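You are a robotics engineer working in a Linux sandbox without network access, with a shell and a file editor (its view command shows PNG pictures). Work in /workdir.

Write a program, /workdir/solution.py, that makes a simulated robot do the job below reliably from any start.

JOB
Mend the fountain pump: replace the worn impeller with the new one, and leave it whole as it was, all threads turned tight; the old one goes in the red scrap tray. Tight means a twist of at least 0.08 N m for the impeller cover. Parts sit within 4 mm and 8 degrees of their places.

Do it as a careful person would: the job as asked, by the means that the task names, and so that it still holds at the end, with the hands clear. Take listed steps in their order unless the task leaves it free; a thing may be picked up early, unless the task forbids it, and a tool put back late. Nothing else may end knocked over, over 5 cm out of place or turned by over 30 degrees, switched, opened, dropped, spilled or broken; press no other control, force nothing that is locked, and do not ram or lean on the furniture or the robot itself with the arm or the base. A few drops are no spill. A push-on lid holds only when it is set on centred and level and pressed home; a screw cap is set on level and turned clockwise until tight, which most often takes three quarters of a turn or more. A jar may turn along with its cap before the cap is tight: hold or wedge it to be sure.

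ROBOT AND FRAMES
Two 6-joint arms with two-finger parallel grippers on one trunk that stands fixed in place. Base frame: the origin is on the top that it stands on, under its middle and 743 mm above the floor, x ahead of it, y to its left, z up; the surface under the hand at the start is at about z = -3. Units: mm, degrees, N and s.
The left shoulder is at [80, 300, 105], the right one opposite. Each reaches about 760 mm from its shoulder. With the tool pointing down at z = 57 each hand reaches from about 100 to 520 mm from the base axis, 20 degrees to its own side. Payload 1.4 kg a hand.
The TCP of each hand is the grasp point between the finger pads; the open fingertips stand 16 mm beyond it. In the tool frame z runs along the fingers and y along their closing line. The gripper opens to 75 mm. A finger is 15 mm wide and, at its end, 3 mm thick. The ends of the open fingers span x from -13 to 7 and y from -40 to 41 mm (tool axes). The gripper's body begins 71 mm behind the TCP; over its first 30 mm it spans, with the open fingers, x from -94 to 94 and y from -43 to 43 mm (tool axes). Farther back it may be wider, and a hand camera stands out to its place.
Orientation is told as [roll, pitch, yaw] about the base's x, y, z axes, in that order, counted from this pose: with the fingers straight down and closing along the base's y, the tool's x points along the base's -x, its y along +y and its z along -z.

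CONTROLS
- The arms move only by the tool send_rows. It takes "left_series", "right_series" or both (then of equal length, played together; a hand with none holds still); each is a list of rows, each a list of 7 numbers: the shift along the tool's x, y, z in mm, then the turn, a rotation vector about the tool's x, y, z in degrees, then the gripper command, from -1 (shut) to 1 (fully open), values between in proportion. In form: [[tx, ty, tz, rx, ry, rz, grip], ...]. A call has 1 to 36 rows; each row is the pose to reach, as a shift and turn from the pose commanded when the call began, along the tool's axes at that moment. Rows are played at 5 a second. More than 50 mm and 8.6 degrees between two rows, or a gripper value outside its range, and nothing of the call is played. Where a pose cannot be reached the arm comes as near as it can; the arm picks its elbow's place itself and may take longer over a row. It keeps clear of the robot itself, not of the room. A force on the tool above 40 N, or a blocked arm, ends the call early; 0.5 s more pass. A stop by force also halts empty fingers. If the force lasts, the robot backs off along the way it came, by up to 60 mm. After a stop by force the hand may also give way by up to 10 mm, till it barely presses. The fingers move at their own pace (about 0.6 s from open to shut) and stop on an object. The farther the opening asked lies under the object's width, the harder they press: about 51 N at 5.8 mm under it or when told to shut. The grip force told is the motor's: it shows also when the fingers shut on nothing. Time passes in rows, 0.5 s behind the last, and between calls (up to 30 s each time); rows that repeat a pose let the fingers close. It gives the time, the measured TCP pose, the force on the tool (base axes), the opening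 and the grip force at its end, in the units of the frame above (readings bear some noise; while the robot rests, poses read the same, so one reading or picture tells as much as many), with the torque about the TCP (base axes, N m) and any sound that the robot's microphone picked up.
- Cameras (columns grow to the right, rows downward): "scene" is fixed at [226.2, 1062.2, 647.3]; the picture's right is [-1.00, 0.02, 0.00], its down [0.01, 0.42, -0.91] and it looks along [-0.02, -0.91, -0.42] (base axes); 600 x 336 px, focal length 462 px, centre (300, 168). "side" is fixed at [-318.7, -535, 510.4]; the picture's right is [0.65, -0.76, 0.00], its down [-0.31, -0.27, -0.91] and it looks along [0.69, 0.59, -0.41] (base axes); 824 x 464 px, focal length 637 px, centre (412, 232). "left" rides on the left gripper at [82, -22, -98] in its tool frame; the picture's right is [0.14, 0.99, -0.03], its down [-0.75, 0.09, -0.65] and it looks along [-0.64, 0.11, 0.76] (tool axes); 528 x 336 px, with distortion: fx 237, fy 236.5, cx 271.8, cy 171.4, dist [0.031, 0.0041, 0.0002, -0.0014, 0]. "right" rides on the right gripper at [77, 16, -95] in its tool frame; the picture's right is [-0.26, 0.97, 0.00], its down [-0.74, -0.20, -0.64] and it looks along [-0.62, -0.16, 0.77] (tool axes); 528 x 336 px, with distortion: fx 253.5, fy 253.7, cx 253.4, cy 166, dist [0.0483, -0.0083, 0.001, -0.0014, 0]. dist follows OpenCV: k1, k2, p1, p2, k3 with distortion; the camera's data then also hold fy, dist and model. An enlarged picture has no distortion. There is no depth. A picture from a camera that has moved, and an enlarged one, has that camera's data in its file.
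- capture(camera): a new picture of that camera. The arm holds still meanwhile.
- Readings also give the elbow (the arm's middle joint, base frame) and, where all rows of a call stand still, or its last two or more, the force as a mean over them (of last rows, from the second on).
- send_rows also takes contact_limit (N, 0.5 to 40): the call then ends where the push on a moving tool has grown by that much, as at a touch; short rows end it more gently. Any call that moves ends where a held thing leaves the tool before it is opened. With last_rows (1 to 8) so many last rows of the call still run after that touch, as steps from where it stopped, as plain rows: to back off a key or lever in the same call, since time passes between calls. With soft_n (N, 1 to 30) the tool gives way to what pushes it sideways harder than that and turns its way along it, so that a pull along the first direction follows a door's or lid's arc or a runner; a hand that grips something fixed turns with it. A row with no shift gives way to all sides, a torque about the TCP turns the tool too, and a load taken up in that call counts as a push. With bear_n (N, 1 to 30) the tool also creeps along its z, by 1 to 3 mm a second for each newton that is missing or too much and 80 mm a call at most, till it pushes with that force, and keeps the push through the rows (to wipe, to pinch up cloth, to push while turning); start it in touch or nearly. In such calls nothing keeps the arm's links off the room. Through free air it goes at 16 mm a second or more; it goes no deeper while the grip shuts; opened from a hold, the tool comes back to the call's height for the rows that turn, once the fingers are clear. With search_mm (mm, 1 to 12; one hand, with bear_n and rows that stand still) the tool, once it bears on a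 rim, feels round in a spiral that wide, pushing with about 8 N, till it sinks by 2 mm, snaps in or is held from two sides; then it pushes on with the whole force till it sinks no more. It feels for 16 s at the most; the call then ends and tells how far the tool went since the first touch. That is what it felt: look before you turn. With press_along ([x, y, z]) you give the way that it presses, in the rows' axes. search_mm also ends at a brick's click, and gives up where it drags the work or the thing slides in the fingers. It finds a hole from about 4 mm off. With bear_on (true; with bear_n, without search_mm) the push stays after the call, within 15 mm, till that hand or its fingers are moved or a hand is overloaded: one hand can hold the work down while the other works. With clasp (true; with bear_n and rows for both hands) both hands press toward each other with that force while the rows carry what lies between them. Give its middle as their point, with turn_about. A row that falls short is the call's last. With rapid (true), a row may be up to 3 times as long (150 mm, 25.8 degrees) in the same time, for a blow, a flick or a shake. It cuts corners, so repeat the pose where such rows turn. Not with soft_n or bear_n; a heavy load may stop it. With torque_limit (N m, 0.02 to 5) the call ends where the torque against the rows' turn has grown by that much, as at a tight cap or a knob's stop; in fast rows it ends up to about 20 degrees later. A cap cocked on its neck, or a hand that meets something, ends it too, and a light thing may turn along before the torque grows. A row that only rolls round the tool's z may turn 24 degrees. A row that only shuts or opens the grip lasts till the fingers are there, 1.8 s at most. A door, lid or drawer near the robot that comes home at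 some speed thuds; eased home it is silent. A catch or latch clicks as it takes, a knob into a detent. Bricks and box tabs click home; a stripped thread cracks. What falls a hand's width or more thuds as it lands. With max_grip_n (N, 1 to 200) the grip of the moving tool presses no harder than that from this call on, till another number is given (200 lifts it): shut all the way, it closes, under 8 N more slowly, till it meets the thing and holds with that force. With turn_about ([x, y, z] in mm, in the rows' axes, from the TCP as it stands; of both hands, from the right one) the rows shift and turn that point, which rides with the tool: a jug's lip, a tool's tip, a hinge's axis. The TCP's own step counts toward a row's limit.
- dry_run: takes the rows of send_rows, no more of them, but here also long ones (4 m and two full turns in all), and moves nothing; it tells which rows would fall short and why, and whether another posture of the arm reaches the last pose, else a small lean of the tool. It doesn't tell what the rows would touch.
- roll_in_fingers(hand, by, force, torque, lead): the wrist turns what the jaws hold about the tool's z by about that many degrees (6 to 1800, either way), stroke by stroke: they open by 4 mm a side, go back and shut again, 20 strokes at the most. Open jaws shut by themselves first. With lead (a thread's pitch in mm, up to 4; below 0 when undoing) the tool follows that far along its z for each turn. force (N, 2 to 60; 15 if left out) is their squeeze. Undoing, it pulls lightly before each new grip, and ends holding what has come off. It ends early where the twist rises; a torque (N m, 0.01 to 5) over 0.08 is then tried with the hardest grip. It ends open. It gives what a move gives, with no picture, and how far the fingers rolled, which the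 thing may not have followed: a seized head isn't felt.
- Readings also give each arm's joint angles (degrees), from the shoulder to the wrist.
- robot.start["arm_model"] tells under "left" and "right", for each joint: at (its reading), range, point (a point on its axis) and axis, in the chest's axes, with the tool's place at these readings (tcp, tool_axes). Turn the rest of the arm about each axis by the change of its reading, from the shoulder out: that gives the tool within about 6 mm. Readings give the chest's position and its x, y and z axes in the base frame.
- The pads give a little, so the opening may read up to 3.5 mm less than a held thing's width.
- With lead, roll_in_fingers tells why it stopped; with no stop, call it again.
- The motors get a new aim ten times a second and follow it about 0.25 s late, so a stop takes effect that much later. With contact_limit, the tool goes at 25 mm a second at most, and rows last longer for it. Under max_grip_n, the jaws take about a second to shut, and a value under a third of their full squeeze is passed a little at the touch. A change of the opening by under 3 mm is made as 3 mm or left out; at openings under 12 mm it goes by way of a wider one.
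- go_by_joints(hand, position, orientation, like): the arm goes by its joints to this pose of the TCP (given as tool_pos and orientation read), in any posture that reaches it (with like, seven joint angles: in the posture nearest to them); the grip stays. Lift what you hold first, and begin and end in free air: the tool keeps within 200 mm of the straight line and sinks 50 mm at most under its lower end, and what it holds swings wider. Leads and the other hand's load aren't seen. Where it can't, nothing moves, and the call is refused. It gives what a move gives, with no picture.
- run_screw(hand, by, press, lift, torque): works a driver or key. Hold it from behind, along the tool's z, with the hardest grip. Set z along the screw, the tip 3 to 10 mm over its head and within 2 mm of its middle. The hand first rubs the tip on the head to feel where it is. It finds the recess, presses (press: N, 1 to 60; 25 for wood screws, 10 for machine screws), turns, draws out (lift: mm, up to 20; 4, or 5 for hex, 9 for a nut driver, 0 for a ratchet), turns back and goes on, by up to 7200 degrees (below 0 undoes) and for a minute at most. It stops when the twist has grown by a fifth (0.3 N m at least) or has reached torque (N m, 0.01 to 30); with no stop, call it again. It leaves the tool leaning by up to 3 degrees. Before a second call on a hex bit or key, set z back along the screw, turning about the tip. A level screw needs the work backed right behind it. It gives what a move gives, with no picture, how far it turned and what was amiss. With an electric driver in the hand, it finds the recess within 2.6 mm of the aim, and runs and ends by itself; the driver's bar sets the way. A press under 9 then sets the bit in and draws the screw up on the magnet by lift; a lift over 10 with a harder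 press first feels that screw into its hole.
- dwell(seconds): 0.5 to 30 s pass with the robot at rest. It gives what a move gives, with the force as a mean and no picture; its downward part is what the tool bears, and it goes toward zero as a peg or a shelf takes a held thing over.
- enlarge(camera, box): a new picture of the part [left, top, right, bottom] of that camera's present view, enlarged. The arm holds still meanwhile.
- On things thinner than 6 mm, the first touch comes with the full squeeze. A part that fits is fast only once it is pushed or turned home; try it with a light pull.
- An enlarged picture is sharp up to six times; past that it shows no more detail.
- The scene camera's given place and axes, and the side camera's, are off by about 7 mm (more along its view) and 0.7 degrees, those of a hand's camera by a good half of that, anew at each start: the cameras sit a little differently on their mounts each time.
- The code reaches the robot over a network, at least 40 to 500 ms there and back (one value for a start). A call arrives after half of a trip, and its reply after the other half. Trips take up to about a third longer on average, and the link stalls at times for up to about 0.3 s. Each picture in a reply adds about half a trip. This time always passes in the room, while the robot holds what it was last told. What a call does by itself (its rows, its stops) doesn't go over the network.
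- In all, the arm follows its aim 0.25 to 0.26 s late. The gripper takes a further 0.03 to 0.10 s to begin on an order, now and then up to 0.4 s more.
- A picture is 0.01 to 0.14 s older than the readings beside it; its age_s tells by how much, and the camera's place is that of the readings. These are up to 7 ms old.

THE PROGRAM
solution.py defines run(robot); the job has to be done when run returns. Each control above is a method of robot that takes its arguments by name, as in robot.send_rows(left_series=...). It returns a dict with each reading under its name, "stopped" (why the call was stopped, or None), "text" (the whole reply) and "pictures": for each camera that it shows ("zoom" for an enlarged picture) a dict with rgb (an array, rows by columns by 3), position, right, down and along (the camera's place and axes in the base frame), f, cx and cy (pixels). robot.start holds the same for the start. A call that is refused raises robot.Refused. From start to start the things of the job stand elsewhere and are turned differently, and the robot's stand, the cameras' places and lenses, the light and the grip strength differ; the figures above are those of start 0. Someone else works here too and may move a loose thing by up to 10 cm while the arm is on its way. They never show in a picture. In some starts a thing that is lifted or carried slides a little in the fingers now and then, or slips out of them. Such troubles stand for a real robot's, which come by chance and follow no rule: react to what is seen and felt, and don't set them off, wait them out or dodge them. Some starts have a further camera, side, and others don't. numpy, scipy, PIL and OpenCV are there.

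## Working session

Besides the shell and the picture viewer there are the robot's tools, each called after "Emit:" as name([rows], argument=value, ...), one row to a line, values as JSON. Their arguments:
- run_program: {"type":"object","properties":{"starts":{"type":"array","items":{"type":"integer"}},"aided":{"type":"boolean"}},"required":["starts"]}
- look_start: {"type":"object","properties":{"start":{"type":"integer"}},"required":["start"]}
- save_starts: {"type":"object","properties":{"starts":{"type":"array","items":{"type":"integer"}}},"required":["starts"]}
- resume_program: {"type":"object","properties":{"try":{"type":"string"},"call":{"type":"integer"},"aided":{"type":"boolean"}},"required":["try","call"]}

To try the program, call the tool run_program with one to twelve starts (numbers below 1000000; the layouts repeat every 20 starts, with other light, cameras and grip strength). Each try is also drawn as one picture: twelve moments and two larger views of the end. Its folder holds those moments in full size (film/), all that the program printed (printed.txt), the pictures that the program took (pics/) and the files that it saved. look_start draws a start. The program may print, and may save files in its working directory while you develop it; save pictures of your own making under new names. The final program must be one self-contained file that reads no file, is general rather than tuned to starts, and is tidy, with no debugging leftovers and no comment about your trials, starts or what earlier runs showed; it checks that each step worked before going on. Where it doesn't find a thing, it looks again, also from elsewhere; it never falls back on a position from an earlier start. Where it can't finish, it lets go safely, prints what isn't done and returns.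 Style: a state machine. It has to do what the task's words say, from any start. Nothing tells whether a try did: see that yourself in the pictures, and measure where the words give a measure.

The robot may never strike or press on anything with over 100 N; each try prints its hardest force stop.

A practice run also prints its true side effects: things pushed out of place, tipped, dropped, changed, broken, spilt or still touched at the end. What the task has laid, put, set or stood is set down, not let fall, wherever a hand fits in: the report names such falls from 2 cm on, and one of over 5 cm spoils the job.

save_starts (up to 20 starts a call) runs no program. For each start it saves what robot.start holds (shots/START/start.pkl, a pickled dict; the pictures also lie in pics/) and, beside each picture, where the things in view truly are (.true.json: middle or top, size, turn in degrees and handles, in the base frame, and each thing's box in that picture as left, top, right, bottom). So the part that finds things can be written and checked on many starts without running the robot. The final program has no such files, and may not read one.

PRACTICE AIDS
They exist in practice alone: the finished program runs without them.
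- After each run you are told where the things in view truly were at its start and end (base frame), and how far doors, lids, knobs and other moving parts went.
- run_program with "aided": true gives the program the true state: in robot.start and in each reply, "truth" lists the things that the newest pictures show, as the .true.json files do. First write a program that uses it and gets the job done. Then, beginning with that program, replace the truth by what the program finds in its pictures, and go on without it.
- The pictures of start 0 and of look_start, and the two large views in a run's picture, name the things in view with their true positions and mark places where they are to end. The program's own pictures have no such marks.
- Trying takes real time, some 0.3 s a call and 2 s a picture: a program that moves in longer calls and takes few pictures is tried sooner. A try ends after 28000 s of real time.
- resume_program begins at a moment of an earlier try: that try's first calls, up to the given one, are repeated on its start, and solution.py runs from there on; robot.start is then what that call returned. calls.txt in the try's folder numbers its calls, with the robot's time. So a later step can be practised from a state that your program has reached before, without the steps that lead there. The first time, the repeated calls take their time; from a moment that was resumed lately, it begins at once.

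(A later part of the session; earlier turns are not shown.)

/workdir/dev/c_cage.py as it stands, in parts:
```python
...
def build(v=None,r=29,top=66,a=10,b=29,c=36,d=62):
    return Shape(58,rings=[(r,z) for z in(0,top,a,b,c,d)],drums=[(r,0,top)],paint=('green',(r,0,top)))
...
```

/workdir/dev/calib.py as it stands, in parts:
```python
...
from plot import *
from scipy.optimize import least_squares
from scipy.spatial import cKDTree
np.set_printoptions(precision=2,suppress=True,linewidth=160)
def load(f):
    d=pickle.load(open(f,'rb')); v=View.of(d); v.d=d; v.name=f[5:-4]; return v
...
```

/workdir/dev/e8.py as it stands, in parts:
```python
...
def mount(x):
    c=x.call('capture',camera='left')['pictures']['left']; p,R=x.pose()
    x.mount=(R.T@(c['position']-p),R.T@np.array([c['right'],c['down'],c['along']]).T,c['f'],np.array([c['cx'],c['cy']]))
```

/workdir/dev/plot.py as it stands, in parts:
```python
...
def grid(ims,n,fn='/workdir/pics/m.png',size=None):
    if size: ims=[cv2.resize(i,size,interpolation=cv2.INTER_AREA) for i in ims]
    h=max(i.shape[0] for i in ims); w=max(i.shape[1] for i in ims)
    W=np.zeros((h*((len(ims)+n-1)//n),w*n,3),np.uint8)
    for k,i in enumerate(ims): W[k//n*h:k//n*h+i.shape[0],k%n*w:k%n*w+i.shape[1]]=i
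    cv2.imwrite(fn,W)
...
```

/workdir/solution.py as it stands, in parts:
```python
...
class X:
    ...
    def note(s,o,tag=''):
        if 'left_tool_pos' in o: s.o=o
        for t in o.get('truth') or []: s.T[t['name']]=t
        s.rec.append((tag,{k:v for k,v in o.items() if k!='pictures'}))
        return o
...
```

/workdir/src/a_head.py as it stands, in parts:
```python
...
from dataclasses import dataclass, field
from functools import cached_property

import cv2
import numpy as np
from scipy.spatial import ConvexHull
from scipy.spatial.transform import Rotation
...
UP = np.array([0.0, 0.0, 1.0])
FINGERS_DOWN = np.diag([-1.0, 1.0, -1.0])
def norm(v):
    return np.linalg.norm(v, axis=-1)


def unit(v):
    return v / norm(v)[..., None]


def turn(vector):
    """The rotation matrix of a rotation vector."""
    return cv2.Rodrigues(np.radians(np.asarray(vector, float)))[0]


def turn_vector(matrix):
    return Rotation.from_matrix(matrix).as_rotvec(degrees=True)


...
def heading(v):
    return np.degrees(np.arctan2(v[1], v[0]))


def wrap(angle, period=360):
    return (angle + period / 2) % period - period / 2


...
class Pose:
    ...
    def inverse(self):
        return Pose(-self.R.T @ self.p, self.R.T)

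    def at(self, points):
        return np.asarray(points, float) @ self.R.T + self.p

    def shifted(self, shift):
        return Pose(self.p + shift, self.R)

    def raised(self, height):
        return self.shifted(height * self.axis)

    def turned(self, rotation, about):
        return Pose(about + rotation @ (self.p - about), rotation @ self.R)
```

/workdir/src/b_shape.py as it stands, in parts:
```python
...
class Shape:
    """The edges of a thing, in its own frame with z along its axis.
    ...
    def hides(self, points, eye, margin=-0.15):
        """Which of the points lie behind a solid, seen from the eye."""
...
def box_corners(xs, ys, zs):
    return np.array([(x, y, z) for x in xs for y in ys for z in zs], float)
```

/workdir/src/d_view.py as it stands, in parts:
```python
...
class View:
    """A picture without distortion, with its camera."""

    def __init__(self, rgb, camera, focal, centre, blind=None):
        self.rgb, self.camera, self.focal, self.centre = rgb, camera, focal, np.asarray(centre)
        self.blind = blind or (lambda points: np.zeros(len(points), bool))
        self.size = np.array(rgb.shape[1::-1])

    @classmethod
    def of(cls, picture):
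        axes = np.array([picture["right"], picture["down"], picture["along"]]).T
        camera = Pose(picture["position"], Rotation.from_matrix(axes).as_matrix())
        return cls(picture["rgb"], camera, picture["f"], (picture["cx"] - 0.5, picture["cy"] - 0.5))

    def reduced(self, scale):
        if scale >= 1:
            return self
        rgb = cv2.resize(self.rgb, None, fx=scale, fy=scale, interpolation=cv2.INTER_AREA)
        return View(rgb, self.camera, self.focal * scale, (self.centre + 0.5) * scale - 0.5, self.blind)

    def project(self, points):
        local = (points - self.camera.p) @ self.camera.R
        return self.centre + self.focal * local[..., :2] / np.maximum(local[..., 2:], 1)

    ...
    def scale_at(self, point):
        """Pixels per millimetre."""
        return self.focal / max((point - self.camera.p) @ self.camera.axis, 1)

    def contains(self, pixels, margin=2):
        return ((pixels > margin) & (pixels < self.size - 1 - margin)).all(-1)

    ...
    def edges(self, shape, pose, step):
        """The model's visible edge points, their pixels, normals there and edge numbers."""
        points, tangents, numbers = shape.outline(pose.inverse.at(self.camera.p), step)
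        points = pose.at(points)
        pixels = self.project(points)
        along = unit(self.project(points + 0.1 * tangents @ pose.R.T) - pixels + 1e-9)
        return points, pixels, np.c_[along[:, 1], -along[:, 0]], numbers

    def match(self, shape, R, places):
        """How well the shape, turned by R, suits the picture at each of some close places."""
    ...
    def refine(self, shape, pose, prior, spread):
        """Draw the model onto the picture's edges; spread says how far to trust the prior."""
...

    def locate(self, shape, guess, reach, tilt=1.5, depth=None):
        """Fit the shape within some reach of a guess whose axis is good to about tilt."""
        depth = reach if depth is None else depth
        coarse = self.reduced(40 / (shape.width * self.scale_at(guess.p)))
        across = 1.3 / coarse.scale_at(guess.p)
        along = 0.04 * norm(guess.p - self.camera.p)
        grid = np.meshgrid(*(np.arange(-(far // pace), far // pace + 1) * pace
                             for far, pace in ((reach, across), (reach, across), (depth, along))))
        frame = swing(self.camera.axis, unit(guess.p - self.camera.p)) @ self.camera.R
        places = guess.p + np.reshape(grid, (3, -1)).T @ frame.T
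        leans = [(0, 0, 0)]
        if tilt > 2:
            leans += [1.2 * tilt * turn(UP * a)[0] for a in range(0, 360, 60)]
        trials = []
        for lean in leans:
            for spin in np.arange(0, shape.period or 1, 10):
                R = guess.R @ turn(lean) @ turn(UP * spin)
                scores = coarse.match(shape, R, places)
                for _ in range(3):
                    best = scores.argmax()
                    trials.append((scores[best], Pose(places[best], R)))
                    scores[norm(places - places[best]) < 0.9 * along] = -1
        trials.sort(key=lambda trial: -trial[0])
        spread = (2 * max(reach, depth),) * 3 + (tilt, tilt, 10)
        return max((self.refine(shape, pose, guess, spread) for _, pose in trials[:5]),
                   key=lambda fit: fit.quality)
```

```bash
cd /workdir && cat > src/c_parts.py <<'E'
# ------------------------------------------------------------------- parts

DECK = 66           # height of the pump's top over the table
SHAFT_TOP = 27      # height of the shaft's point over the deck
TIP = np.array([1.0, 0.0, 16.0])    # between the fingertips, in the tool's frame


def finger_edges(opening):
    lines, blocks = [], []
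    for side in (1, -1):
        a, b, c, d, e, f, g, h = [(x, side * (opening / 2 + y), z) for x, y, z in (
            (6.5, 0, 16), (-4.5, 0, 16), (6.5, 3.2, 15), (6.5, 6.5, -6),
            (-23.3, 0, -6), (6.5, 0, -6), (-23.3, 6.5, -6), (-4.5, 3.2, 15))]
        lines += [(a, b), (b, e), (c, d), (a, c)]
        blocks.append([a, b, c, d, e, f, g, h])
    return Shape(30, lines=lines, blocks=blocks)


def finger_corners(opening):
    return [np.array([(x, side * (opening / 2 + y), z)
                      for z, back, thick in ((16, -4.5, 3), (-6, -24, 7), (-52, -94, 18), (-70, -94, 22))
                      for x in (6.5, back) for y in (0, thick)]) for side in (1, -1)]


def impeller_shape():
    """Its last 24 edges are those of the six vanes, four to a vane."""
    lines, blocks = [], []
    for angle in range(0, 360, 60):
        vane = Pose(np.zeros(3), turn(UP * angle))
        for y in (0.96, -0.96):
            lines += [vane.at([(5, y, 50), (16.5, y, 50)]), vane.at([(16.5, y, 38), (16.5, y, 50)])]
        blocks.append(vane.at(box_corners((0, 16.5), (-0.96, 0.96), (38, 50))))
    return Shape(33, rings=[(10.56, 0), (16.55, 35.5), (16.55, 38), (1.95, 50)],
                 drums=[(10.56, 0, 31), (16.55, 35.5, 38)], lines=lines, blocks=blocks, period=60)


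CAGE_SHAPE = Shape(58, rings=[(29, z) for z in (0, 11.9, 29.8, 36.9, 63.3, 66.8)],
                   drums=[(29, 0, 66.8)], paint=("green", (29, 0, 66.8)))


E
cat > src/e_arm.py <<'E'
# -------------------------------------------------------------------- arms

class Setback(Exception):
    """A step did not work."""


class Link:
    """The robot's controls and its newest readings."""

    def __init__(self, robot):
        self.robot, self.readings = robot, dict(robot.start)

    def call(self, control, **arguments):
        try:
            reply = getattr(self.robot, control)(**arguments)
        except self.robot.Refused as refusal:
            raise Setback(f"{control} was refused: {refusal}") from refusal
        self.readings.update(reply)
        dev_reply(control, arguments, reply)  #DEV
        return reply


class Chain:
    """The kinematics of an arm's six moving joints."""

    JOINTS = [0, 1, 3, 4, 5, 6]

    def __init__(self, model, chest):
        self.home, self.limits, pivots, axes = (
            np.array(model[key], float)[self.JOINTS] for key in ("at", "range", "point", "axis"))
        self.pivots, self.axes = pivots + chest, unit(axes)
        tool_axes = Rotation.from_matrix(np.transpose(model["tool_axes"])).as_matrix()
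        self.tool = Pose(np.add(model["tcp"], chest), tool_axes)

    def links(self, q):
        link, links = Pose(np.zeros(3)), []
        for pivot, axis, angle in zip(self.pivots, self.axes, q - self.home):
            rotation = turn(axis * angle)
            link = link @ Pose(pivot - rotation @ pivot, rotation)
            links.append(link)
        return links

    def forward(self, q):
        return self.links(q)[-1] @ self.tool

    def slopes(self, q, point=(0, 0, 0)):
        """The tool's pose, and the shift and turn of a point on it for a degree of each joint."""
        links = self.links(q)
        pose = links[-1] @ self.tool
        axes = np.array([link.R @ axis for link, axis in zip(links, self.axes)])
        pivots = np.array([link.at(pivot) for link, pivot in zip(links, self.pivots)])
        return pose, np.c_[np.radians(np.cross(axes, pose.at(point) - pivots)), axes].T

    def solve(self, goal, near=None, margin=0.0):
        """Joint angles for a pose, or None if it is out of reach."""
        q = np.array(self.home if near is None else near)
        if near is None:
            bearing = heading(goal.p - self.pivots[0])
            q[0] = bearing * self.axes[0, 2]
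            q[5] = wrap(heading(goal.R[:, 1]) - 90 - bearing) * self.axes[5, 2]
        for _ in range(30):
            pose, slopes = self.slopes(q)
            error = np.r_[goal.p - pose.p, turn_vector(goal.R @ pose.R.T)]
            if abs(error).max() < 1e-3:
                inside = (q > self.limits[:, 0] + margin) & (q < self.limits[:, 1] - margin)
                return q if inside.all() else None
            step = np.linalg.solve(slopes.T @ slopes + 1e-4 * np.eye(6), slopes.T @ error)
            q += step * min(1, 20 / abs(step).max())
        return None


class Arm:
    """Moves one arm in the work frame, which is upright and has z = 0 on the table."""

    FRICTION = np.array([0.3, 0.9, 0.75, 0.68, 0.65, 0.52])     # lag of each moving joint
    STIFFNESS = np.array([1.4, 1.4, 1.4, 0.175, 0.175, 0.175])  # N m for a degree of lag
    WIDEST = 75

    def __init__(self, link, side):
        self.link, self.side = link, side
        self.chain = Chain(link.readings["arm_model"][side], np.array(link.readings["chest position"]))
        self.offsets = np.zeros(6)  # true joint angles less their readings
        self.shift = np.zeros(3)    # from the base frame to the work frame
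        self.aim = self.read_joints()
        self.grip = 1.0

    def reading(self, name):
        return self.link.readings[f"{self.side}_{name}"]

    def read_pose(self):
        tilt = Rotation.from_euler("xyz", self.reading("orientation"), degrees=True)
        return Pose(self.reading("tool_pos"), tilt.as_matrix() @ FINGERS_DOWN)

    def read_joints(self):
        angles = np.array(self.reading("joint angles"), float)[Chain.JOINTS]
        finer = self.chain.solve(self.read_pose(), angles, margin=-20)
        return angles if finer is None else finer

    @property
    def joints(self):
        return self.read_joints() + self.offsets

    @property
    def pose(self):
        return self.forward(self.joints)

    @property
    def opening(self):
        return self.reading("grip_width")

    @property
    def foot(self):
        return (self.chain.pivots[0] + self.shift) * [1, 1, 0]

    def forward(self, q):
        return self.chain.forward(q).shifted(self.shift)

    def solve(self, pose, near=None, margin=3.0):
        q = self.chain.solve(pose.shifted(-self.shift), near, margin=-20)
        if q is None or q[2] < 25:
            return None
        low, high = self.chain.limits.T + self.offsets
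        return q if ((q > low + margin) & (q < high - margin)).all() else None

    def stance(self, point, lean, yaw=0):
        """The hand with its fingertips at a point, pointing outward by lean, then turned by yaw."""
        R = turn(UP * (heading(point - self.foot) + yaw)) @ turn([0, -lean, 0]) @ FINGERS_DOWN
        return Pose(point - R @ TIP, R)

    def send(self, aims, **options):
        """Play motor aims as rows. Returns the text of the replies."""
        poses = [self.chain.forward(self.aim)]
        for last, aim in zip([self.aim, *aims], aims):
            stride = poses[-1].inverse @ self.chain.forward(aim)
            count = 1 + int(max(norm(stride.p) / 42, norm(turn_vector(stride.R)) / 7.8))
            poses += [self.chain.forward(q) for q in np.linspace(last, aim, count + 1)[1:]]
        text = ""
        for first in range(0, len(poses) - 1, 36):
            steps = [poses[first].inverse @ pose for pose in poses[first + 1:first + 37]]
            rows = [np.r_[step.p, turn_vector(step.R), self.grip].tolist() for step in steps]
            reply = self.link.call("send_rows", **{f"{self.side}_series": rows}, **options)
            if reply["stopped"]:
                self.aim = self.read_joints()
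                raise Setback(f"the {self.side} arm was stopped: {reply['stopped']}")
            text += reply["text"]
        self.aim = np.array(aims[-1])
        return text

    def follow(self, path, force=(0, 0, 0), free=True):
        """Go along a path of joint angles, leading each joint by its friction, and ease off there.

        force is borne on the work on the way. Moves through free air also show
        how far the motors' aim has strayed from the one reckoned here.
        """
        start = last = self.joints
        lead, aims = np.zeros(6), []
        for q in path:
            moving = abs(q - last) > 0.04
            lead = np.where(moving, np.sign(q - last) * self.FRICTION, lead)
            last = np.where(moving, q, last)
            torques = np.degrees(np.asarray(force) @ self.chain.slopes(q, TIP)[1][:3]) / 1000
            aims.append(q - self.offsets + lead + torques / self.STIFFNESS)
        if not free:
            return self.send(aims + aims[-1:])
        text = self.send(aims + 2 * aims[-1:] + [aims[-1] - lead])
        missed = self.joints - path[-1]
        self.aim += np.where(abs(path[-1] - start) > 0.04, np.clip(0.3 * missed, -0.3, 0.3), 0)
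        dev_log("    missed", missed, level=2)  #DEV
        return text

    def ease(self):
        """Stop pushing: aim where the arm is."""
        self.send([self.read_joints()])

    def path(self, poses):
        path = [self.joints]
        for pose in poses:
            path.append(self.solve(pose, path[-1], margin=0.5))
            if path[-1] is None:
                raise Setback(f"the {self.side} hand cannot reach {pose.p.round()}")
        return path[1:]

    def line(self, goal, step=12.0, **options):
        start = self.pose
        twist = turn_vector(goal.R @ start.R.T)
        count = 1 + int(max(norm(goal.p - start.p) / step, norm(twist) / 5))
        poses = [Pose(start.p + t * (goal.p - start.p), turn(t * twist) @ start.R)
                 for t in np.linspace(0, 1, count + 1)[1:]]
        return self.follow(self.path(poses), **options)

    def settle(self, point, target, across=0.7, height=1.2):
        """Bring a point of the hand onto a close target, by the shoulder and the smooth wrist."""
        for _ in range(8):
            q, used = self.joints, [1, 3, 4]
            slopes = self.chain.slopes(q, point)[1][:3, used]
            step = np.linalg.solve(slopes, target - self.forward(q).at(point))
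            needed = abs(step) * norm(slopes.T) > (height, across, across)
            dev_log("   settle", target - self.forward(q).at(point), level=2)  #DEV
            if not needed.any():
                break
            q[used] += np.clip(step * needed, -4, 4)
            self.follow([q])

    def open(self, opening=WIDEST):
        self.grip = min(1.0, 2 * opening / self.WIDEST - 1)
        self.send([self.read_joints()] * 2)

    def shut(self, force):
        self.grip = -1.0
        self.send([self.aim] * 2, max_grip_n=force)


E
cat > src/f_eye.py <<'E'
class Eye:
    """The camera on a hand."""

    def __init__(self, arm):
        self.arm = arm
        self.lens = View.of(arm.link.readings["pictures"][arm.side])
        self.lens.camera = arm.read_pose().inverse @ self.lens.camera
        self.mount = Pose(np.zeros(3))  # from the camera's given place on the hand to its true one

    def snap(self, centre=None, radius=None):
        """A picture around a point of the tool's frame, or the whole view, in that frame as given."""
        box = np.r_[0, 0, self.lens.size]
        if centre is not None:
            half = np.minimum(max(radius * self.lens.scale_at(centre), 25), self.lens.size / 2)
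            middle = np.clip(self.lens.project(centre), half, self.lens.size - half)
            box = np.r_[np.ceil(middle - half), np.floor(middle + half)]
        reply = self.arm.link.call("enlarge", camera=self.arm.side, box=box.tolist())
        view = View.of(reply["pictures"]["zoom"])
        view.camera = self.arm.read_pose().inverse @ view.camera
        return view

    def placed(self, snap, hand, screens=()):
        """That picture in the work frame. The fingers and the screens (shape, pose) block the view."""
        camera = hand @ self.mount @ snap.camera
        screens = [(Shape(30, blocks=finger_corners(self.arm.opening)), hand), *screens]
        return View(snap.rgb, camera, snap.focal, snap.centre, screens)

    def look(self, centre=None, radius=None, screens=()):
        snap = self.snap(None if centre is None else self.arm.pose.inverse.at(centre), radius)
        return self.placed(snap, self.arm.pose, screens)

    def find_fingers(self):
        """Where the camera sees the point that the readings call the TCP."""
        snap = self.snap(np.zeros(3), 38)
        fit = snap.locate(finger_edges(self.arm.opening), Pose(np.zeros(3)), reach=9, tilt=0.5, rise=6)
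        return fit.pose.p if fit.quality > 0.5 else None

    def calibrate(self, sightings, fingers, anchor):
        """Set joint offsets, mount and shift so that all sightings agree on one upright thing.

        A sighting is the joint readings and the thing's pose in the tool's frame as given.
        """
        spread = np.repeat([1, 2.5, 0.6, 3, 30], 3)

        def adopt(x):
            self.arm.offsets, self.arm.shift = x[:6].copy(), x[12:].copy()
            self.mount = Pose(x[9:12]) @ Pose(np.zeros(3)).turned(turn(x[6:9]), self.lens.camera.p)

        def misfit(x):
            adopt(x)
            errors = []
            for q, seen in sightings:
                pose = self.arm.forward(q + self.arm.offsets) @ self.mount @ seen
                error = np.r_[(pose.p - anchor) / 0.7, np.degrees(pose.axis[:2]) / 0.25]
                errors.append(error / (1 + error @ error / 15) ** 0.25)
            if fingers is not None:
                errors.append(self.mount.at(fingers) / 0.6)
            return np.concatenate([*errors, x / spread])

        best = least_squares(misfit, np.zeros(15), x_scale=spread, xtol=1e-4, ftol=1e-4)
        adopt(best.x)
        dev_log("  calibrated", self.arm.side, best.x, norm(best.fun[:5 * len(sightings)].reshape(-1, 5)), best.fun[-18:-15])  #DEV


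E
python3 - <<'E'
import re
p='/workdir/src/d_view.py'; s=open(p).read()
s=s.replace('''    def __init__(self, rgb, camera, focal, centre, blind=None):
        self.rgb, self.camera, self.focal, self.centre = rgb, camera, focal, np.asarray(centre)
        self.blind = blind or (lambda points: np.zeros(len(points), bool))
        self.size = np.array(rgb.shape[1::-1])
''','''    def __init__(self, rgb, camera, focal, centre, screens=()):
        self.rgb, self.camera, self.focal, self.centre = rgb, camera, focal, np.asarray(centre)
        self.screens = screens
        self.size = np.array(rgb.shape[1::-1])
        self.smaller = {}
''')
s=s.replace('''        if scale >= 1:
            return self
        rgb = cv2.resize(self.rgb, None, fx=scale, fy=scale, interpolation=cv2.INTER_AREA)
        return View(rgb, self.camera, self.focal * scale, (self.centre + 0.5) * scale - 0.5, self.blind)
''','''        scale = 2 ** (round(3 * np.log2(scale)) / 3)
        if scale < 1 and scale not in self.smaller:
            rgb = cv2.resize(self.rgb, None, fx=scale, fy=scale, interpolation=cv2.INTER_AREA)
            centre = (self.centre + 0.5) * scale - 0.5
            self.smaller[scale] = View(rgb, self.camera, self.focal * scale, centre, self.screens)
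        return self.smaller.get(scale, self)

    def blind(self, points):
        """Which of the points lie behind one of the screens, each a shape with its pose."""
        hidden = np.zeros(len(points), bool)
        for shape, pose in self.screens:
            hidden |= shape.hides(pose.inverse.at(points), pose.inverse.at(self.camera.p), margin=1.0)
        return hidden
''')
a=s.index('    def locate(')
s=s[:a]+'''    def locate(self, shape, guess, reach, tilt=0.5, rise=2.0):
        """Fit the shape within reach of a guess whose axis is good to tilt and its height to rise."""
        coarse = self.reduced(40 / (shape.width * self.scale_at(guess.p)))
        across = 1.3 / coarse.scale_at(guess.p)
        along = min(0.04 * norm(guess.p - self.camera.p), 2 * rise)
        flat = np.arange(-(reach // across), reach // across + 1) * across
        sight = unit(guess.p - self.camera.p)
        places = np.array([(x, y, 0) for x in flat for y in flat]) + guess.p
        depths = np.arange(-(2.5 * rise // along), 2.5 * rise // along + 1) * along
        leans = [np.zeros(3)] + [lean * turn(UP * a)[0] for lean in np.arange(3.5, 2 * tilt, 3.5)
                                 for a in np.arange(0, 360, 210 / lean)]
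        trials = []
        for lean, spin, depth in product(leans, np.arange(0, shape.period or 1, 10), depths):
            R = guess.R @ turn(lean) @ turn(UP * wrap(spin, shape.period or 1))
            scores = coarse.match(shape, R, places + depth * sight)
            trials.append((scores.max(), Pose(places[scores.argmax()] + depth * sight, R)))
        trials.sort(key=lambda trial: -trial[0])
        spread = (2 * reach, 2 * reach, rise, tilt, tilt, 10)
        fit = max((self.refine(shape, pose, guess, spread) for _, pose in trials[:5]),
                  key=lambda fit: fit.quality)
        dev_fit(self, shape, guess, fit, (reach, tilt, rise))  #DEV
        return fit


'''
open(p,'w').write(s)
p='/workdir/src/a_head.py'; s=open(p).read()
s=s.replace('from functools import cached_property\n','from functools import cached_property\nfrom itertools import product\n').replace('from scipy.spatial import','from scipy.optimize import least_squares\nfrom scipy.spatial import')
open(p,'w').write(s)
E
cat > dev/devlog.py <<'E'
import pickle as _pk, time as _time, traceback as _tb
np.set_printoptions(precision=2,suppress=True,linewidth=200)
class DEV:
    log=None; calls=0; t=0; truth={}; n=0; on=False
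def dev_log(*a,level=1):
    if not DEV.on: return
    if DEV.log is None: DEV.log=open('log.txt','w')
    print(' ' if level==1 else '~',DEV.calls,*[round(float(x),2) if isinstance(x,(float,np.floating)) else x for x in a],file=DEV.log,flush=True)
def dev_reply(control,args,reply):
    DEV.calls+=1; DEV.t=reply.get('t')
    for t in reply.get('truth') or []: DEV.truth[t['name']]=t
    x=[l for l in reply['text'].split('\n') if l and not l.startswith(('t:','left_','right_','chest','left joints','right joints'))]
    if x and control!='enlarge': dev_log('   TEXT',x)
def dev_draw(v,items,size=(400,340),txt=''):
    px=[]
    for sh,pose in items:
        P,p,_,_=v.edges(sh,pose,sh.width/25); px.append(p[~v.blind(P)])
    a=np.vstack(px); a=a[v.contains(a,-20)]
    if len(a)<3: a=np.array([[0,0],v.size])
    c=(a.min(0)+a.max(0))/2; k=min(np.array(size)/(1.3*(a.max(0)-a.min(0))+30)); o=np.array(size)/2-k*c
    im=cv2.warpAffine(np.ascontiguousarray(v.rgb[...,::-1]),np.c_[np.eye(2)*k,o],size,flags=cv2.INTER_CUBIC); im=(255*np.clip(im/max(1,np.percentile(im,99.5)),0,1)**.7).astype(np.uint8)
    for p,col in zip(px,[(0,0,255),(0,255,255),(255,0,255),(255,255,0)]):
        for u in p: cv2.circle(im,tuple(int(round(a*16)) for a in np.clip(u*k+o,-50,2000)),12,col,-1,cv2.LINE_AA,4)
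    cv2.putText(im,txt,(4,14),0,.45,(0,255,255),1,cv2.LINE_AA)
    return im
def dev_name(shape): return getattr(shape,'name',str(shape.width))
def dev_pack(v): return dict(rgb=v.rgb,cam=(v.camera.p,v.camera.R),f=v.focal,c=v.centre,screens=[(dict(vars(s)),p.p,p.R) for s,p in v.screens],truth=dict(DEV.truth))
def dev_unshape(d): s=Shape.__new__(Shape); vars(s).update(d); return s
def dev_unpack(d):
    v=View(d['rgb'],Pose(*d['cam']),d['f'],d['c'],[(dev_unshape(s),Pose(p,R)) for s,p,R in d['screens']]); v.d=d; return v
def dev_view(v,name):
    if not DEV.on: return
    _pk.dump(dev_pack(v),open(f'v{DEV.calls:03d}_{name}.pkl','wb')); cv2.imwrite(f'v{DEV.calls:03d}_{name}.jpg',v.rgb[...,::-1])
def dev_fit(v,shape,guess,fit,args):
    if not DEV.on: return
    DEV.n+=1; n=f'f{DEV.calls:03d}_{DEV.n}_{dev_name(shape)}'
    dev_log('   fit',n,'q',fit.quality,'at',fit.pose.p,'d',fit.pose.p-guess.p,'tilt',np.degrees(fit.pose.axis[:2]))
    _pk.dump(dict(dev_pack(v),shape=dict(vars(shape)),guess=(guess.p,guess.R),fit=(fit.pose.p,fit.pose.R),q=fit.quality,args=args),open(n+'.pkl','wb'))
    cv2.imwrite(n+'.jpg',dev_draw(v,[(shape,fit.pose)],txt=f'{n} q{fit.quality:.2f}'))
def dev_truth(*ks): dev_log('   TRUTH',[(k,t['centre'],t['tilt'],t['yaw']) for k,t in DEV.truth.items() if 'centre' in t and any(a in k for a in ks)])
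E
cat > dev/build.py <<'E'
"""build.py dev [extra files] | final"""
import sys,glob
src=''.join(open(f).read() for f in sorted(glob.glob('/workdir/src/*.py')))
if sys.argv[1]=='final':
    out=''.join(l for l in src.splitlines(True) if '#DEV' not in l).rstrip('\n')+'\n'
else:
    out=src+open('/workdir/dev/devlog.py').read()+'DEV.on=True\n'+''.join(open(f).read() for f in sys.argv[2:])
open('/workdir/solution.py','w').write(out); compile(out,'solution.py','exec')
E
cat > dev/lib.py <<'E'
import pickle,sys,glob,time; sys.path.insert(0,'/workdir/dev')
for f in sorted(glob.glob('/workdir/src/*.py'))+['/workdir/dev/devlog.py']: exec(compile(open(f).read(),f,'exec'))
from plot import plot,grid
def ld(f):
    v=dev_unpack(pickle.load(open(f,'rb'))); v.name=f; return v
E
cat > dev/x1.py <<'E'
def run(robot):
    link=Link(robot); T={t['name']:t for t in robot.start['truth']}; DEV.truth=T
    arms=[Arm(link,s) for s in('left','right')]; eyes=[Eye(a) for a in arms]
    CAGE_SHAPE.name='cage'
    cage=Pose([*T['strainer cage']['centre'][:2],DECK]); anchor=cage.at([0,0,45])
    def go(a,pose):
        q=a.solve(pose); q0=a.joints; a.follow(list(np.linspace(q0,q,int(abs(q-q0).max()/5)+3)[1:]))
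    for a in arms: a.line(a.stance(a.foot+[190,0,140],0),25); go(a,a.stance(a.foot+[200,0,200],15))
    for a,e in zip(arms,eyes):
        sg=np.sign(a.foot[1]); fingers=e.find_fingers()
        for az,r,z,lean in[(0,200,200,15),(35,200,200,15),(70,200,200,15),(35,170,260,35),(50,330,230,25)]:
            go(a,a.stance(a.foot+turn(-sg*az*UP)@[r,0,z],lean)); dev_view(e.look(),f'{a.side}_{az}_{lean}')
        S=[]
        for lean,yaw,h in[(30,0,50),(15,0,25),(15,55,20),(15,-55,20),(5,100,15),(5,-100,15),(30,0,20)]:
            top=cage.at([0,0,69+h]); back=unit((a.foot-top)*[1,1,0])
            for b in range(0,200 if yaw==0 else 61,20):
                pose=a.stance(top+b*back,lean,yaw)
                if a.solve(pose) is not None: break
            else: continue
            go(a,pose); snap=e.snap(a.pose.inverse.at(cage.at([0,0,35])),60 if S else 80); v=e.placed(snap,a.pose)
            fit=v.locate(CAGE_SHAPE,cage,*((12,1.7,5) if S else (35,4,12)))
            if fit.quality>.4: S.append((a.read_joints(),(a.pose@e.mount).inverse@fit.pose.raised(45))); e.calibrate(S,fingers,anchor)
        dev_view(e.look(),f'{a.side}_pump')
        go(a,a.stance(a.foot+turn(-sg*50*UP)@[260,0,220],20)); dev_view(e.look(cage.p,130),f'{a.side}_pump2')
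        if sg<0:
            t=np.array([*T['scrap tray']['centre'][:2],14]); dev_view(e.look(t,100),'tray2'); go(a,a.stance(t+[0,0,150],15)); dev_view(e.look(t,100),'tray')
        go(a,a.stance(a.foot+[200,0,200],15))
E
python3 dev/build.py dev dev/x1.py
```

```text
(no output)
```

Emit:
run_program(starts=[2,6,13,18], aided=true)

```text
start 2: the program crashed; ended at 96 s after 57 calls; force stops 0; side effects: none; picture: runs/015_start2/film.png
truly, at the start (base frame, mm): new impeller middle [231.0, 218.0, 22.0], turned -69.0 degrees; foam ring middle [337.0, 92.0, 111.0], turned -105.0 degrees; impeller cover middle [337.0, 92.0, 91.0], turned -105.0 degrees; strainer cage middle [337.0, 92.0, 97.0], turned -105.0 degrees; scrap tray middle [301.0, -212.0, 11.0], turned -106.0 degrees; pump leaflet middle [549.0, 91.0, 129.0], turned -86.0 degrees; pump motor middle [328.0, 58.0, 45.0], turned -105.0 degrees
truly, at the end (base frame, mm): new impeller middle [231.0, 218.0, 22.0], turned -69.0 degrees; foam ring middle [337.0, 92.0, 111.0], turned -105.0 degrees; impeller cover middle [337.0, 92.0, 91.0], turned -105.0 degrees; strainer cage middle [337.0, 92.0, 97.0], turned -105.0 degrees; red scrap tray top [301.0, -212.0, 1.0], turned -106.0 degrees; scrap tray middle [301.0, -212.0, 11.0], turned -106.0 degrees; pump motor middle [328.0, 58.0, 45.0], turned -105.0 degrees; pump leaflet middle [549.0, 91.0, 129.0], turned -86.0 degrees
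Traceback (most recent call last):
  File "solution.py", line 726, in run
    go(a,a.stance(a.foot+[200,0,200],15))
    ~~^^^^^^^^^^^^^^^^^^^^^^^^^^^^^^^^^^^
  File "solution.py", line 706, in go
    q=a.solve(pose); q0=a.joints; a.follow(list(np.linspace(q0,q,int(abs(q-q0).max()/5)+3)[1:]))
                                                                         ~^~~
TypeError: unsupported operand type(s) for -: 'NoneType' and 'float'

start 6: the program ran to its end; ended at 111 s after 62 calls; force stops 0; side effects: none; picture: runs/015_start6/film.png
truly, at the start (base frame, mm): new impeller middle [118.0, 95.0, 21.0], turned -32.0 degrees; foam ring middle [229.0, -26.0, 110.0], turned -93.0 degrees; impeller cover middle [229.0, -26.0, 91.0], turned -93.0 degrees; strainer cage middle [229.0, -26.0, 97.0], turned -93.0 degrees; scrap tray middle [208.0, -336.0, 10.0], turned -77.0 degrees; pump leaflet middle [488.0, 45.0, 129.0], turned -101.0 degrees; pump motor middle [227.0, -62.0, 45.0], turned -93.0 degrees
truly, at the end (base frame, mm): new impeller middle [118.0, 95.0, 21.0], turned -32.0 degrees; foam ring middle [229.0, -26.0, 110.0], turned -93.0 degrees; impeller cover middle [229.0, -26.0, 91.0], turned -93.0 degrees; strainer cage middle [229.0, -26.0, 97.0], turned -93.0 degrees; scrap tray middle [208.0, -336.0, 10.0], turned -77.0 degrees; pump motor middle [227.0, -62.0, 45.0], turned -93.0 degrees; pump leaflet middle [488.0, 45.0, 129.0], turned -101.0 degrees

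start 13: the program ran to its end; ended at 89 s after 57 calls; force stops 0; side effects: none; picture: runs/015_start13/film.png
truly, at the start (base frame, mm): new impeller middle [365.0, -68.0, 19.0], turned -173.0 degrees; foam ring middle [292.0, 50.0, 108.0], turned -98.0 degrees; impeller cover middle [292.0, 50.0, 88.0], turned -98.0 degrees; strainer cage middle [292.0, 50.0, 94.0], turned -98.0 degrees; red scrap tray top [298.0, -222.0, -2.0], turned -110.0 degrees; scrap tray middle [298.0, -222.0, 8.0], turned -110.0 degrees; pump motor middle [287.0, 15.0, 42.0], turned -98.0 degrees; pump leaflet middle [577.0, -32.0, 126.0], turned -88.0 degrees
truly, at the end (base frame, mm): new impeller middle [365.0, -68.0, 19.0], turned -173.0 degrees; foam ring middle [292.0, 50.0, 108.0], turned -98.0 degrees; impeller cover middle [292.0, 50.0, 88.0], turned -98.0 degrees; strainer cage middle [292.0, 50.0, 94.0], turned -98.0 degrees; red scrap tray top [298.0, -222.0, -2.0], turned -110.0 degrees; scrap tray middle [298.0, -222.0, 8.0], turned -110.0 degrees; pump motor middle [287.0, 15.0, 42.0], turned -98.0 degrees; pump leaflet middle [577.0, -32.0, 126.0], turned -88.0 degrees

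start 18: the program ran to its end; ended at 114 s after 58 calls; force stops 0; side effects: none; picture: runs/015_start18/film.png
truly, at the start (base frame, mm): new impeller middle [223.0, 82.0, 15.0], turned 93.0 degrees; foam ring middle [312.0, 196.0, 104.0], turned -92.0 degrees; impeller cover middle [312.0, 196.0, 85.0], turned -92.0 degrees; strainer cage middle [312.0, 196.0, 91.0], turned -92.0 degrees; red scrap tray top [306.0, -137.0, -6.0], turned -83.0 degrees; pump motor middle [310.0, 160.0, 39.0], turned -92.0 degrees; scrap tray middle [306.0, -137.0, 4.0], turned -83.0 degrees; pump leaflet middle [593.0, 99.0, 123.0], turned -88.0 degrees
truly, at the end (base frame, mm): new impeller middle [223.0, 82.0, 15.0], turned 93.0 degrees; foam ring middle [312.0, 196.0, 104.0], turned -92.0 degrees; impeller cover middle [312.0, 196.0, 85.0], turned -92.0 degrees; strainer cage middle [312.0, 196.0, 91.0], turned -92.0 degrees; red scrap tray top [306.0, -137.0, -6.0], turned -83.0 degrees; pump motor middle [310.0, 160.0, 39.0], turned -92.0 degrees; scrap tray middle [306.0, -137.0, 4.0], turned -83.0 degrees; pump leaflet middle [593.0, 99.0, 123.0], turned -88.0 degrees
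```

```bash
cd /workdir && grep -v '^~' runs/015_start2/log.txt | cut -c1-230; for s in 6 13 18; do echo $s; grep TEXT runs/015_start$s/log.txt | cut -c1-200; grep 'calibrated left' runs/015_start$s/log.txt | tail -1;  grep 'calibrated right' runs/015_start$s/log.txt | tail -1; grep ' fit' runs/015_start$s/log.txt | awk '{printf "%s ",$5}'; echo; done; grep '^~' runs/015_start6/log.txt | head -14; cat > dev/m.py <<'E'
import sys; sys.path.insert(0,'/workdir/dev')
from plot import *
n=int(sys.argv[1]); w=min(528,1600//n); ims=[]
for f in sys.argv[2:]:
    i=cv2.imread(f); i=cv2.resize(i,(w,int(w*i.shape[0]/i.shape[1])),interpolation=cv2.INTER_AREA)
    cv2.putText(i,'/'.join(f.split('/')[-2:])[4:-4],(4,i.shape[0]-5),0,.4,(255,255,0),1,cv2.LINE_AA); ims.append(i)
grid(ims,n)
E
python3 dev/m.py 4 runs/015_start13/v*.jpg
```

```text
  5    fit f005_1_30 q 0.85 at [ 0.51 -2.3  -0.28] d [ 0.51 -2.3  -0.28] tilt [-0.09 -0.12]
  17    fit f017_2_cage q 0.81 at [343.6   66.48  79.5 ] d [  6.6  -25.52  13.5 ] tilt [-5.06  4.56]
  17   calibrated left [-0.07  0.85  0.78  4.88  0.46 -0.18 -0.14  0.25 -0.09 -0.91  1.89 -0.02 17.76  0.34  3.61] [0.22] [ 0.05 -0.12  0.  ]
  19    fit f019_3_cage q 0.79 at [335.8   90.24  65.22] d [-1.2  -1.76 -0.78] tilt [0.03 0.23]
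  19   calibrated left [-0.08  0.45  0.82  5.39  0.69  0.26 -0.15  0.16 -0.11 -0.75  1.83  0.09 20.28 -1.07  2.45] [1.35 1.4 ] [ 0.09 -0.12 -0.04]
  21    fit f021_4_cage q 0.7 at [336.09  91.74  65.85] d [-0.91 -0.26 -0.15] tilt [0.14 0.03]
  21   calibrated left [-0.08  0.38  0.83  5.51  0.86  0.74 -0.12  0.11 -0.07 -0.76  1.86  0.15 20.7  -1.35  2.18] [1.51 1.19 0.3 ] [-0.06 -0.27 -0.01]
  23    fit f023_5_cage q 0.75 at [336.18  92.91  65.63] d [-0.82  0.91 -0.37] tilt [0.16 0.06]
  23   calibrated left [-0.07  0.23  0.79  5.63  0.85  0.19 -0.03  0.18 -0.14 -0.95  2.01  0.04 21.06 -2.21  1.33] [1.62 1.2  0.61 0.68] [-0.16 -0.07  0.  ]
  25    fit f025_6_cage q 0.77 at [336.41  92.82  65.49] d [-0.59  0.82 -0.51] tilt [-0.04  0.13]
  25   calibrated left [-0.07  0.03  0.72  5.93  0.86  0.36 -0.07  0.15 -0.1  -0.65  1.94  0.05 22.35 -3.14  0.21] [1.49 1.34 0.85 0.72 0.9 ] [ 0.24 -0.18 -0.07]
  28    fit f028_7_cage q 0.77 at [335.93  91.33  67.  ] d [-1.07 -0.67  1.  ] tilt [ 0.12 -0.05]
  28   calibrated left [-0.07  0.    0.67  5.98  0.86  0.57 -0.14  0.19 -0.13 -0.54  1.82  0.05 22.63 -3.07 -0.29] [1.64 1.12 0.81 1.14 0.85 1.55] [ 0.54 -0.12 -0.02]
  30    fit f030_8_cage q 0.72 at [338.06  92.49  65.85] d [ 1.06  0.49 -0.15] tilt [-0.12  0.12]
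  30   calibrated left [-0.07  0.11  0.76  5.79  0.87  0.7  -0.17  0.2  -0.13 -0.55  1.77 -0.   22.05 -2.82  0.64] [1.4  1.35 1.11 1.11 0.81 1.66 1.32] [ 0.57 -0.13 -0.09]
  35    fit f035_9_30 q 0.89 at [-5.62 -1.73 -2.4 ] d [-5.62 -1.73 -2.4 ] tilt [-0.12  0.01]
  47    fit f047_10_cage q 0.64 at [344.51  88.72  63.07] d [ 7.51 -3.28 -2.93] tilt [0.14 0.58]
  47   calibrated right [ 0.05 -0.15 -0.13 -0.64 -0.15  0.05 -0.11  0.37 -0.04  4.84  1.44  1.75 -5.25  1.14  4.75] [0.03] [-0.32 -0.09 -0.12]
  49    fit f049_11_cage q 0.67 at [332.56  90.63  67.16] d [-4.44 -1.37  1.16] tilt [1.06 0.76]
  49   calibrated right [ 0.06 -0.49 -0.41 -0.85  0.71  1.54 -0.06  0.66  0.03  4.28  1.61  1.24 -6.6   1.43 -0.44] [2.53 2.93] [-0.47 -0.09 -0.3 ]
  51    fit f051_12_cage q 0.64 at [338.3   90.72  67.83] d [ 1.3  -1.28  1.83] tilt [0.39 0.44]
  51   calibrated right [ 0.07 -0.42 -0.1  -1.32  0.98  2.06 -0.05  0.4   0.05  4.73  1.68  1.58 -8.47  1.1   0.26] [3.8  2.06 1.9 ] [-0.41 -0.1  -0.37]
6
  30   calibrated left [-0.08 -0.18  0.56  2.73 -1.03  2.99  0.23  0.1  -0.09  2.63 -0.88 -1.04  9.62  7.18  1.31] [1.18 1.07 0.7  1.03 1.36 0.93 1.85] [ 0.06 -0.06 -0.28]
  55   calibrated right [ 0.05 -0.17 -0.07  0.09  2.68 -1.76  0.08 -0.2  -0.05 -1.57 -2.94  3.78 -4.92  6.41  2.06] [1.15 1.1  0.75 0.87 0.9 ] [-0.01  0.38 -0.56]
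0.89 0.77 0.73 0.74 0.72 0.74 0.71 0.68 0.87 0.63 0.76 0.79 0.78 0.72 
13
  25   calibrated left [ 0.02 -0.08  0.24 -0.63  0.84  0.59  0.17 -0.32  0.16  0.61 -1.93  5.39 -4.48 -0.67  6.13] [6.49 1.04 0.91 0.66 1.14] [-0.14 -0.05 -0.62]
  50   calibrated right [-0.02  0.5   0.69  1.76  1.   -2.24  0.28 -0.16 -0.44 -2.81  2.54 -0.57  4.75  2.35  7.13] [0.79 0.52 0.6  1.32 0.7 ] [-0.11  0.1  -0.04]
0.89 0.59 0.75 0.74 0.75 0.67 0.85 0.71 0.76 0.77 0.75 0.68 
18
  30   calibrated left [ 0.02  0.05 -0.68  0.97  2.67  3.87  0.3   0.41  0.16  3.35 -1.78  3.18 -0.62 -2.87  7.71] [1.12 0.44 0.49 1.   0.88 0.32 0.96] [ 0.04 -0.6  -0.69]
  51   calibrated right [-0.06  0.25  0.32  2.22  0.09  3.61 -0.3   0.41 -0.   -0.16  3.76  3.2   5.48 -2.46  6.46] [1.09 1.13 0.5 ] [-0.03 -0.24 -0.31]
0.85 0.73 0.75 0.73 0.73 0.77 0.77 0.69 0.8 0.7 0.69 0.68 
~ 1     missed [ 0.02 -0.09  0.11  0.07 -0.    0.02]
~ 2     missed [ 0.29 -0.78  0.8  -0.32  0.4   0.38]
~ 3     missed [-0.14 -0.41 -0.05  0.26 -0.   -0.44]
~ 4     missed [-0.11 -0.27 -0.17  0.24 -0.25  0.19]
~ 6     missed [0.4  0.61 0.11 0.07 0.22 0.48]
~ 8     missed [-0.53 -0.27 -0.7  -0.32 -0.47 -0.22]
~ 10     missed [ 0.24  0.71 -0.16  0.45  0.31  0.04]
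~ 12     missed [-0.13 -0.51  0.15  0.56 -0.43  0.39]
~ 14     missed [-0.23  0.5  -0.23  0.43 -0.02 -0.94]
~ 16     missed [-0.1  -0.01  0.14  0.18  0.1   0.18]
~ 18     missed [-0.11 -0.27  0.16 -0.32  0.01  0.18]
~ 20     missed [-0.02  0.15 -0.49  0.18 -0.03 -0.35]
~ 22     missed [ 0.11 -0.21  0.25 -0.89  0.02  0.51]
~ 24     missed [-0.11  0.44 -0.34  0.14 -0.03 -0.61]
```

View /workdir/pics/m.png

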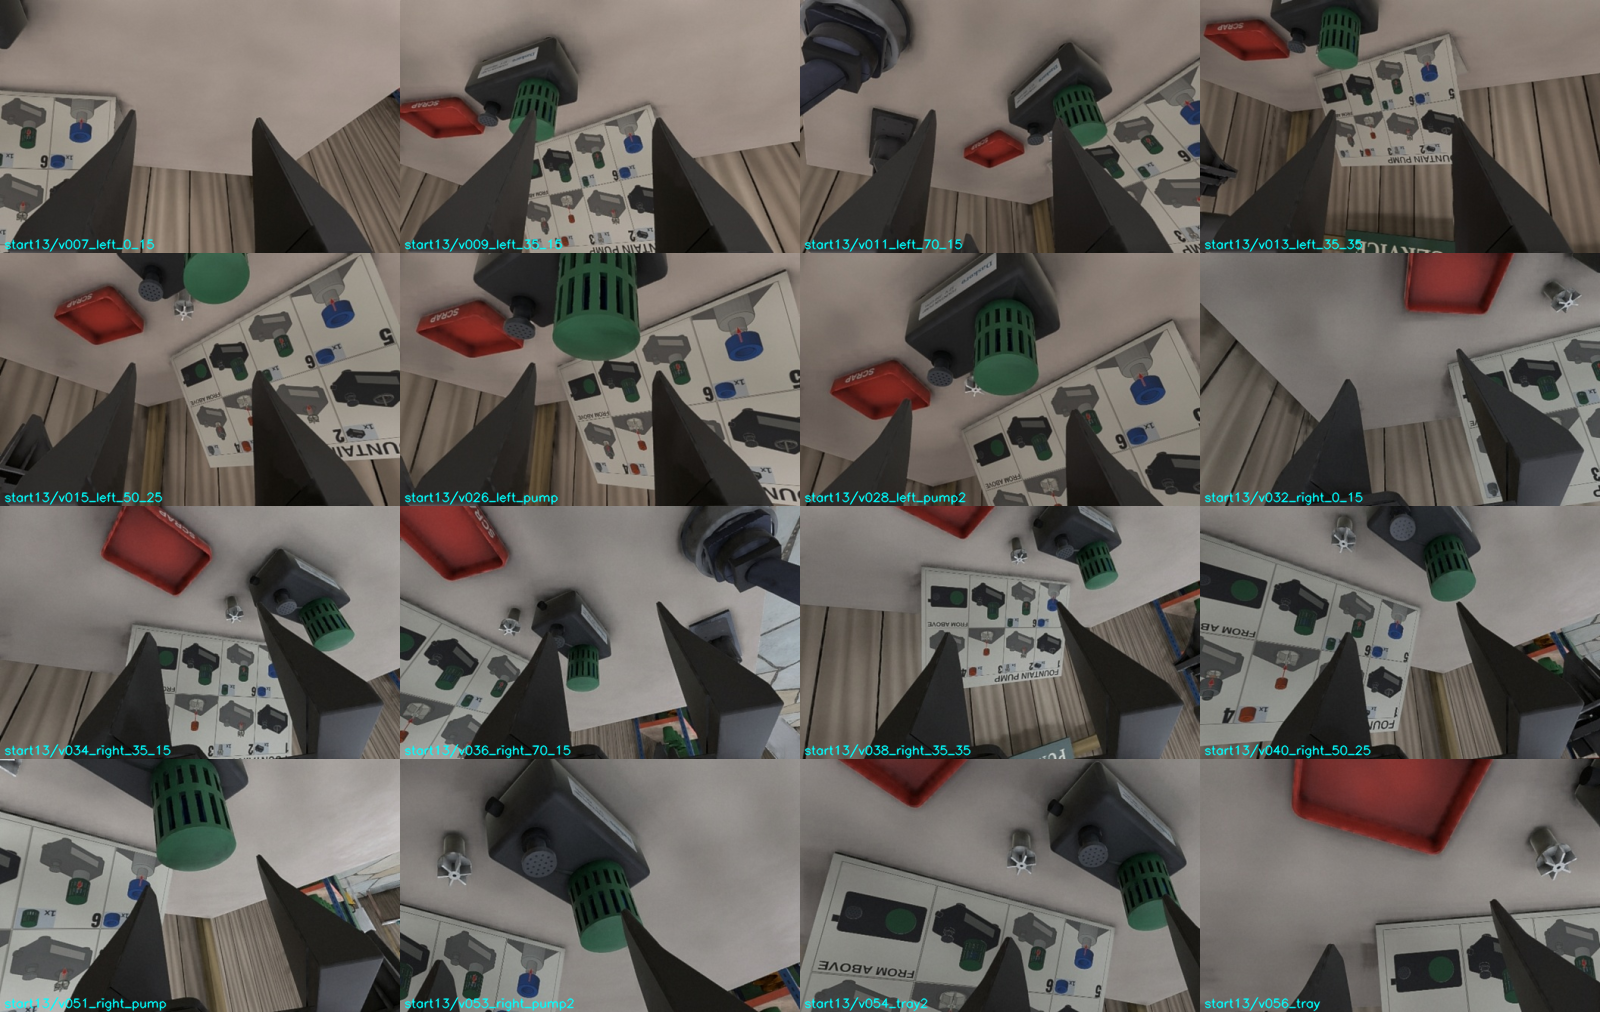

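```bash
cd /workdir
sed -i "s/^for f in ('a_head','b_shape','d_view').*/from lib import */" dev/calib.py
cat > dev/c_tray.py <<'E'
from calib import *
def loop(x0,x1,y,z,c=8):
    return [((x0+c,s*y,z),(x1-c,s*y,z)) for s in(1,-1)]+[((x,-y+c,z),(x,y-c,z)) for x in(x0,x1)]
def tray(v=None,a=65,b=50,w=5,h=28,fa=57,fb=42,fz=3):
    walls=[box_corners((s*(a-w-.5),s*(a-w)),(-b,b),(0,h-.5)) for s in(1,-1)]+[box_corners((-a,a),(s*(b-w-.5),s*(b-w)),(0,h-.5)) for s in(1,-1)]
    return Shape(110,lines=loop(-a,a,b,h)+loop(w-a,a-w,b-w,h))
def pump(v=None,x0=-38,x1=112,y=42,zb=-60,zt=-2,nx=88,nr=15,nh=30,sr=13,sh=9):
    return Shape(120,lines=loop(x0,x1,y,zt)+loop(x0,x1,y,zb)+[((nx+nr*np.cos(a),nr*np.sin(a),nh),(nx+nr*np.cos(a+.52),nr*np.sin(a+.52),nh)) for a in np.arange(12)*np.pi/6],blocks=[box_corners((x0,x1),(-y,y),(zb,zt))])
import inspect
def go(build,free,V,G):
    par={k:p.default for k,p in inspect.signature(build).parameters.items() if k!='v'}
    PO=[g for g in G]; PR=[(g,(2,2,.7,.3,.3,1.5) if build is tray else (.5,.5,.5,.3,.3,2)) for g in G]
    if build is tray: PO=[v.locate(build(),g,20).pose for v,g in zip(V,G)]
    par=calibrate(build,par,free,V,PO,PR,reaches=(8,6,5,4,3,2.5,2))
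    for v,p,g in zip(V,PO,G): print('  ',v.name,p.p-g.p,turn_vector(p.R@g.R.T))
    return [dev_draw(v,[(build(v,**par),p)],(520,380)) for v,p in zip(V,PO)]
V=[ld(f) for f in sorted(glob.glob('runs/015*/*pump2.pkl'))]; G=[Pose([*v.d['truth']['strainer cage']['centre'][:2],66],turn(UP*v.d['truth']['pump motor']['yaw'])) for v in V]
for v,g in zip(V,G): v.screens.append((CAGE_SHAPE,g))
ims=go(pump,['x0','x1','y','zb','zt','nx','nr','nh'],V,G)[:4]
V=[ld(f) for f in sorted(glob.glob('runs/015_start1[38]/*right_35_15.pkl')+glob.glob('runs/015_start2/*right_35_15.pkl'))]; G=[Pose([*v.d['truth']['scrap tray']['centre'][:2],0],turn(UP*v.d['truth']['scrap tray']['yaw'])) for v in V]
G=[v.locate(tray(),g,30,3,8).pose for v,g in zip(V,G)]
ims+=go(tray,['a','b','w'],V,G)[:2]
grid(ims,3)
E
python3 dev/c_tray.py
```

```text
{'x0': (-38.34, 0.34), 'x1': (109.5, 0.33), 'y': (40.74, 0.1), 'zb': (-59.58, 0.44), 'zt': (-2.7, 0.32), 'nx': (86.69, 0.33), 'nr': (14.53, 0.17), 'nh': (29.71, 0.36)} q [0.34 0.5  0.63 0.81]
   runs/015_start13/v028_left_pump2.pkl [ 0.01 -0.17  0.13] [0.07 0.34 0.09]
   runs/015_start13/v053_right_pump2.pkl [ 1.34 -0.36  0.44] [ 0.23  0.09 -0.04]
   runs/015_start18/v033_left_pump2.pkl [-0.08  0.19  0.01] [-0.06  0.11  0.21]
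   runs/015_start18/v054_right_pump2.pkl [ 0.24 -0.24 -0.31] [ 0.19 -0.14 -0.74]
   runs/015_start2/v033_left_pump2.pkl [-0.14 -0.05  0.01] [-0.03 -0.02  0.34]
   runs/015_start2/v054_right_pump2.pkl [ 0.19 -0.2  -0.17] [-0.13 -0.54 -0.18]
   runs/015_start6/v033_left_pump2.pkl [ 0.48  0.57 -0.28] [-0.08 -0.34 -0.35]
   runs/015_start6/v058_right_pump2.pkl [0.25 0.11 0.15] [-0.02  0.01 -0.34]
{'a': (64.71, 0.25), 'b': (49.77, 0.25), 'w': (2.4, 0.27)} q [0.59 0.59 0.6  0.61]
   runs/015_start13/v034_right_35_15.pkl [2.44 1.   0.03] [-0.01  0.09  0.17]
   runs/015_start18/v039_right_35_15.pkl [1.69 1.33 0.09] [-0.03  0.05 -0.2 ]
   runs/015_start2/v039_right_35_15.pkl [-0.    0.21  0.28] [-0.01 -0.1   0.05]
```

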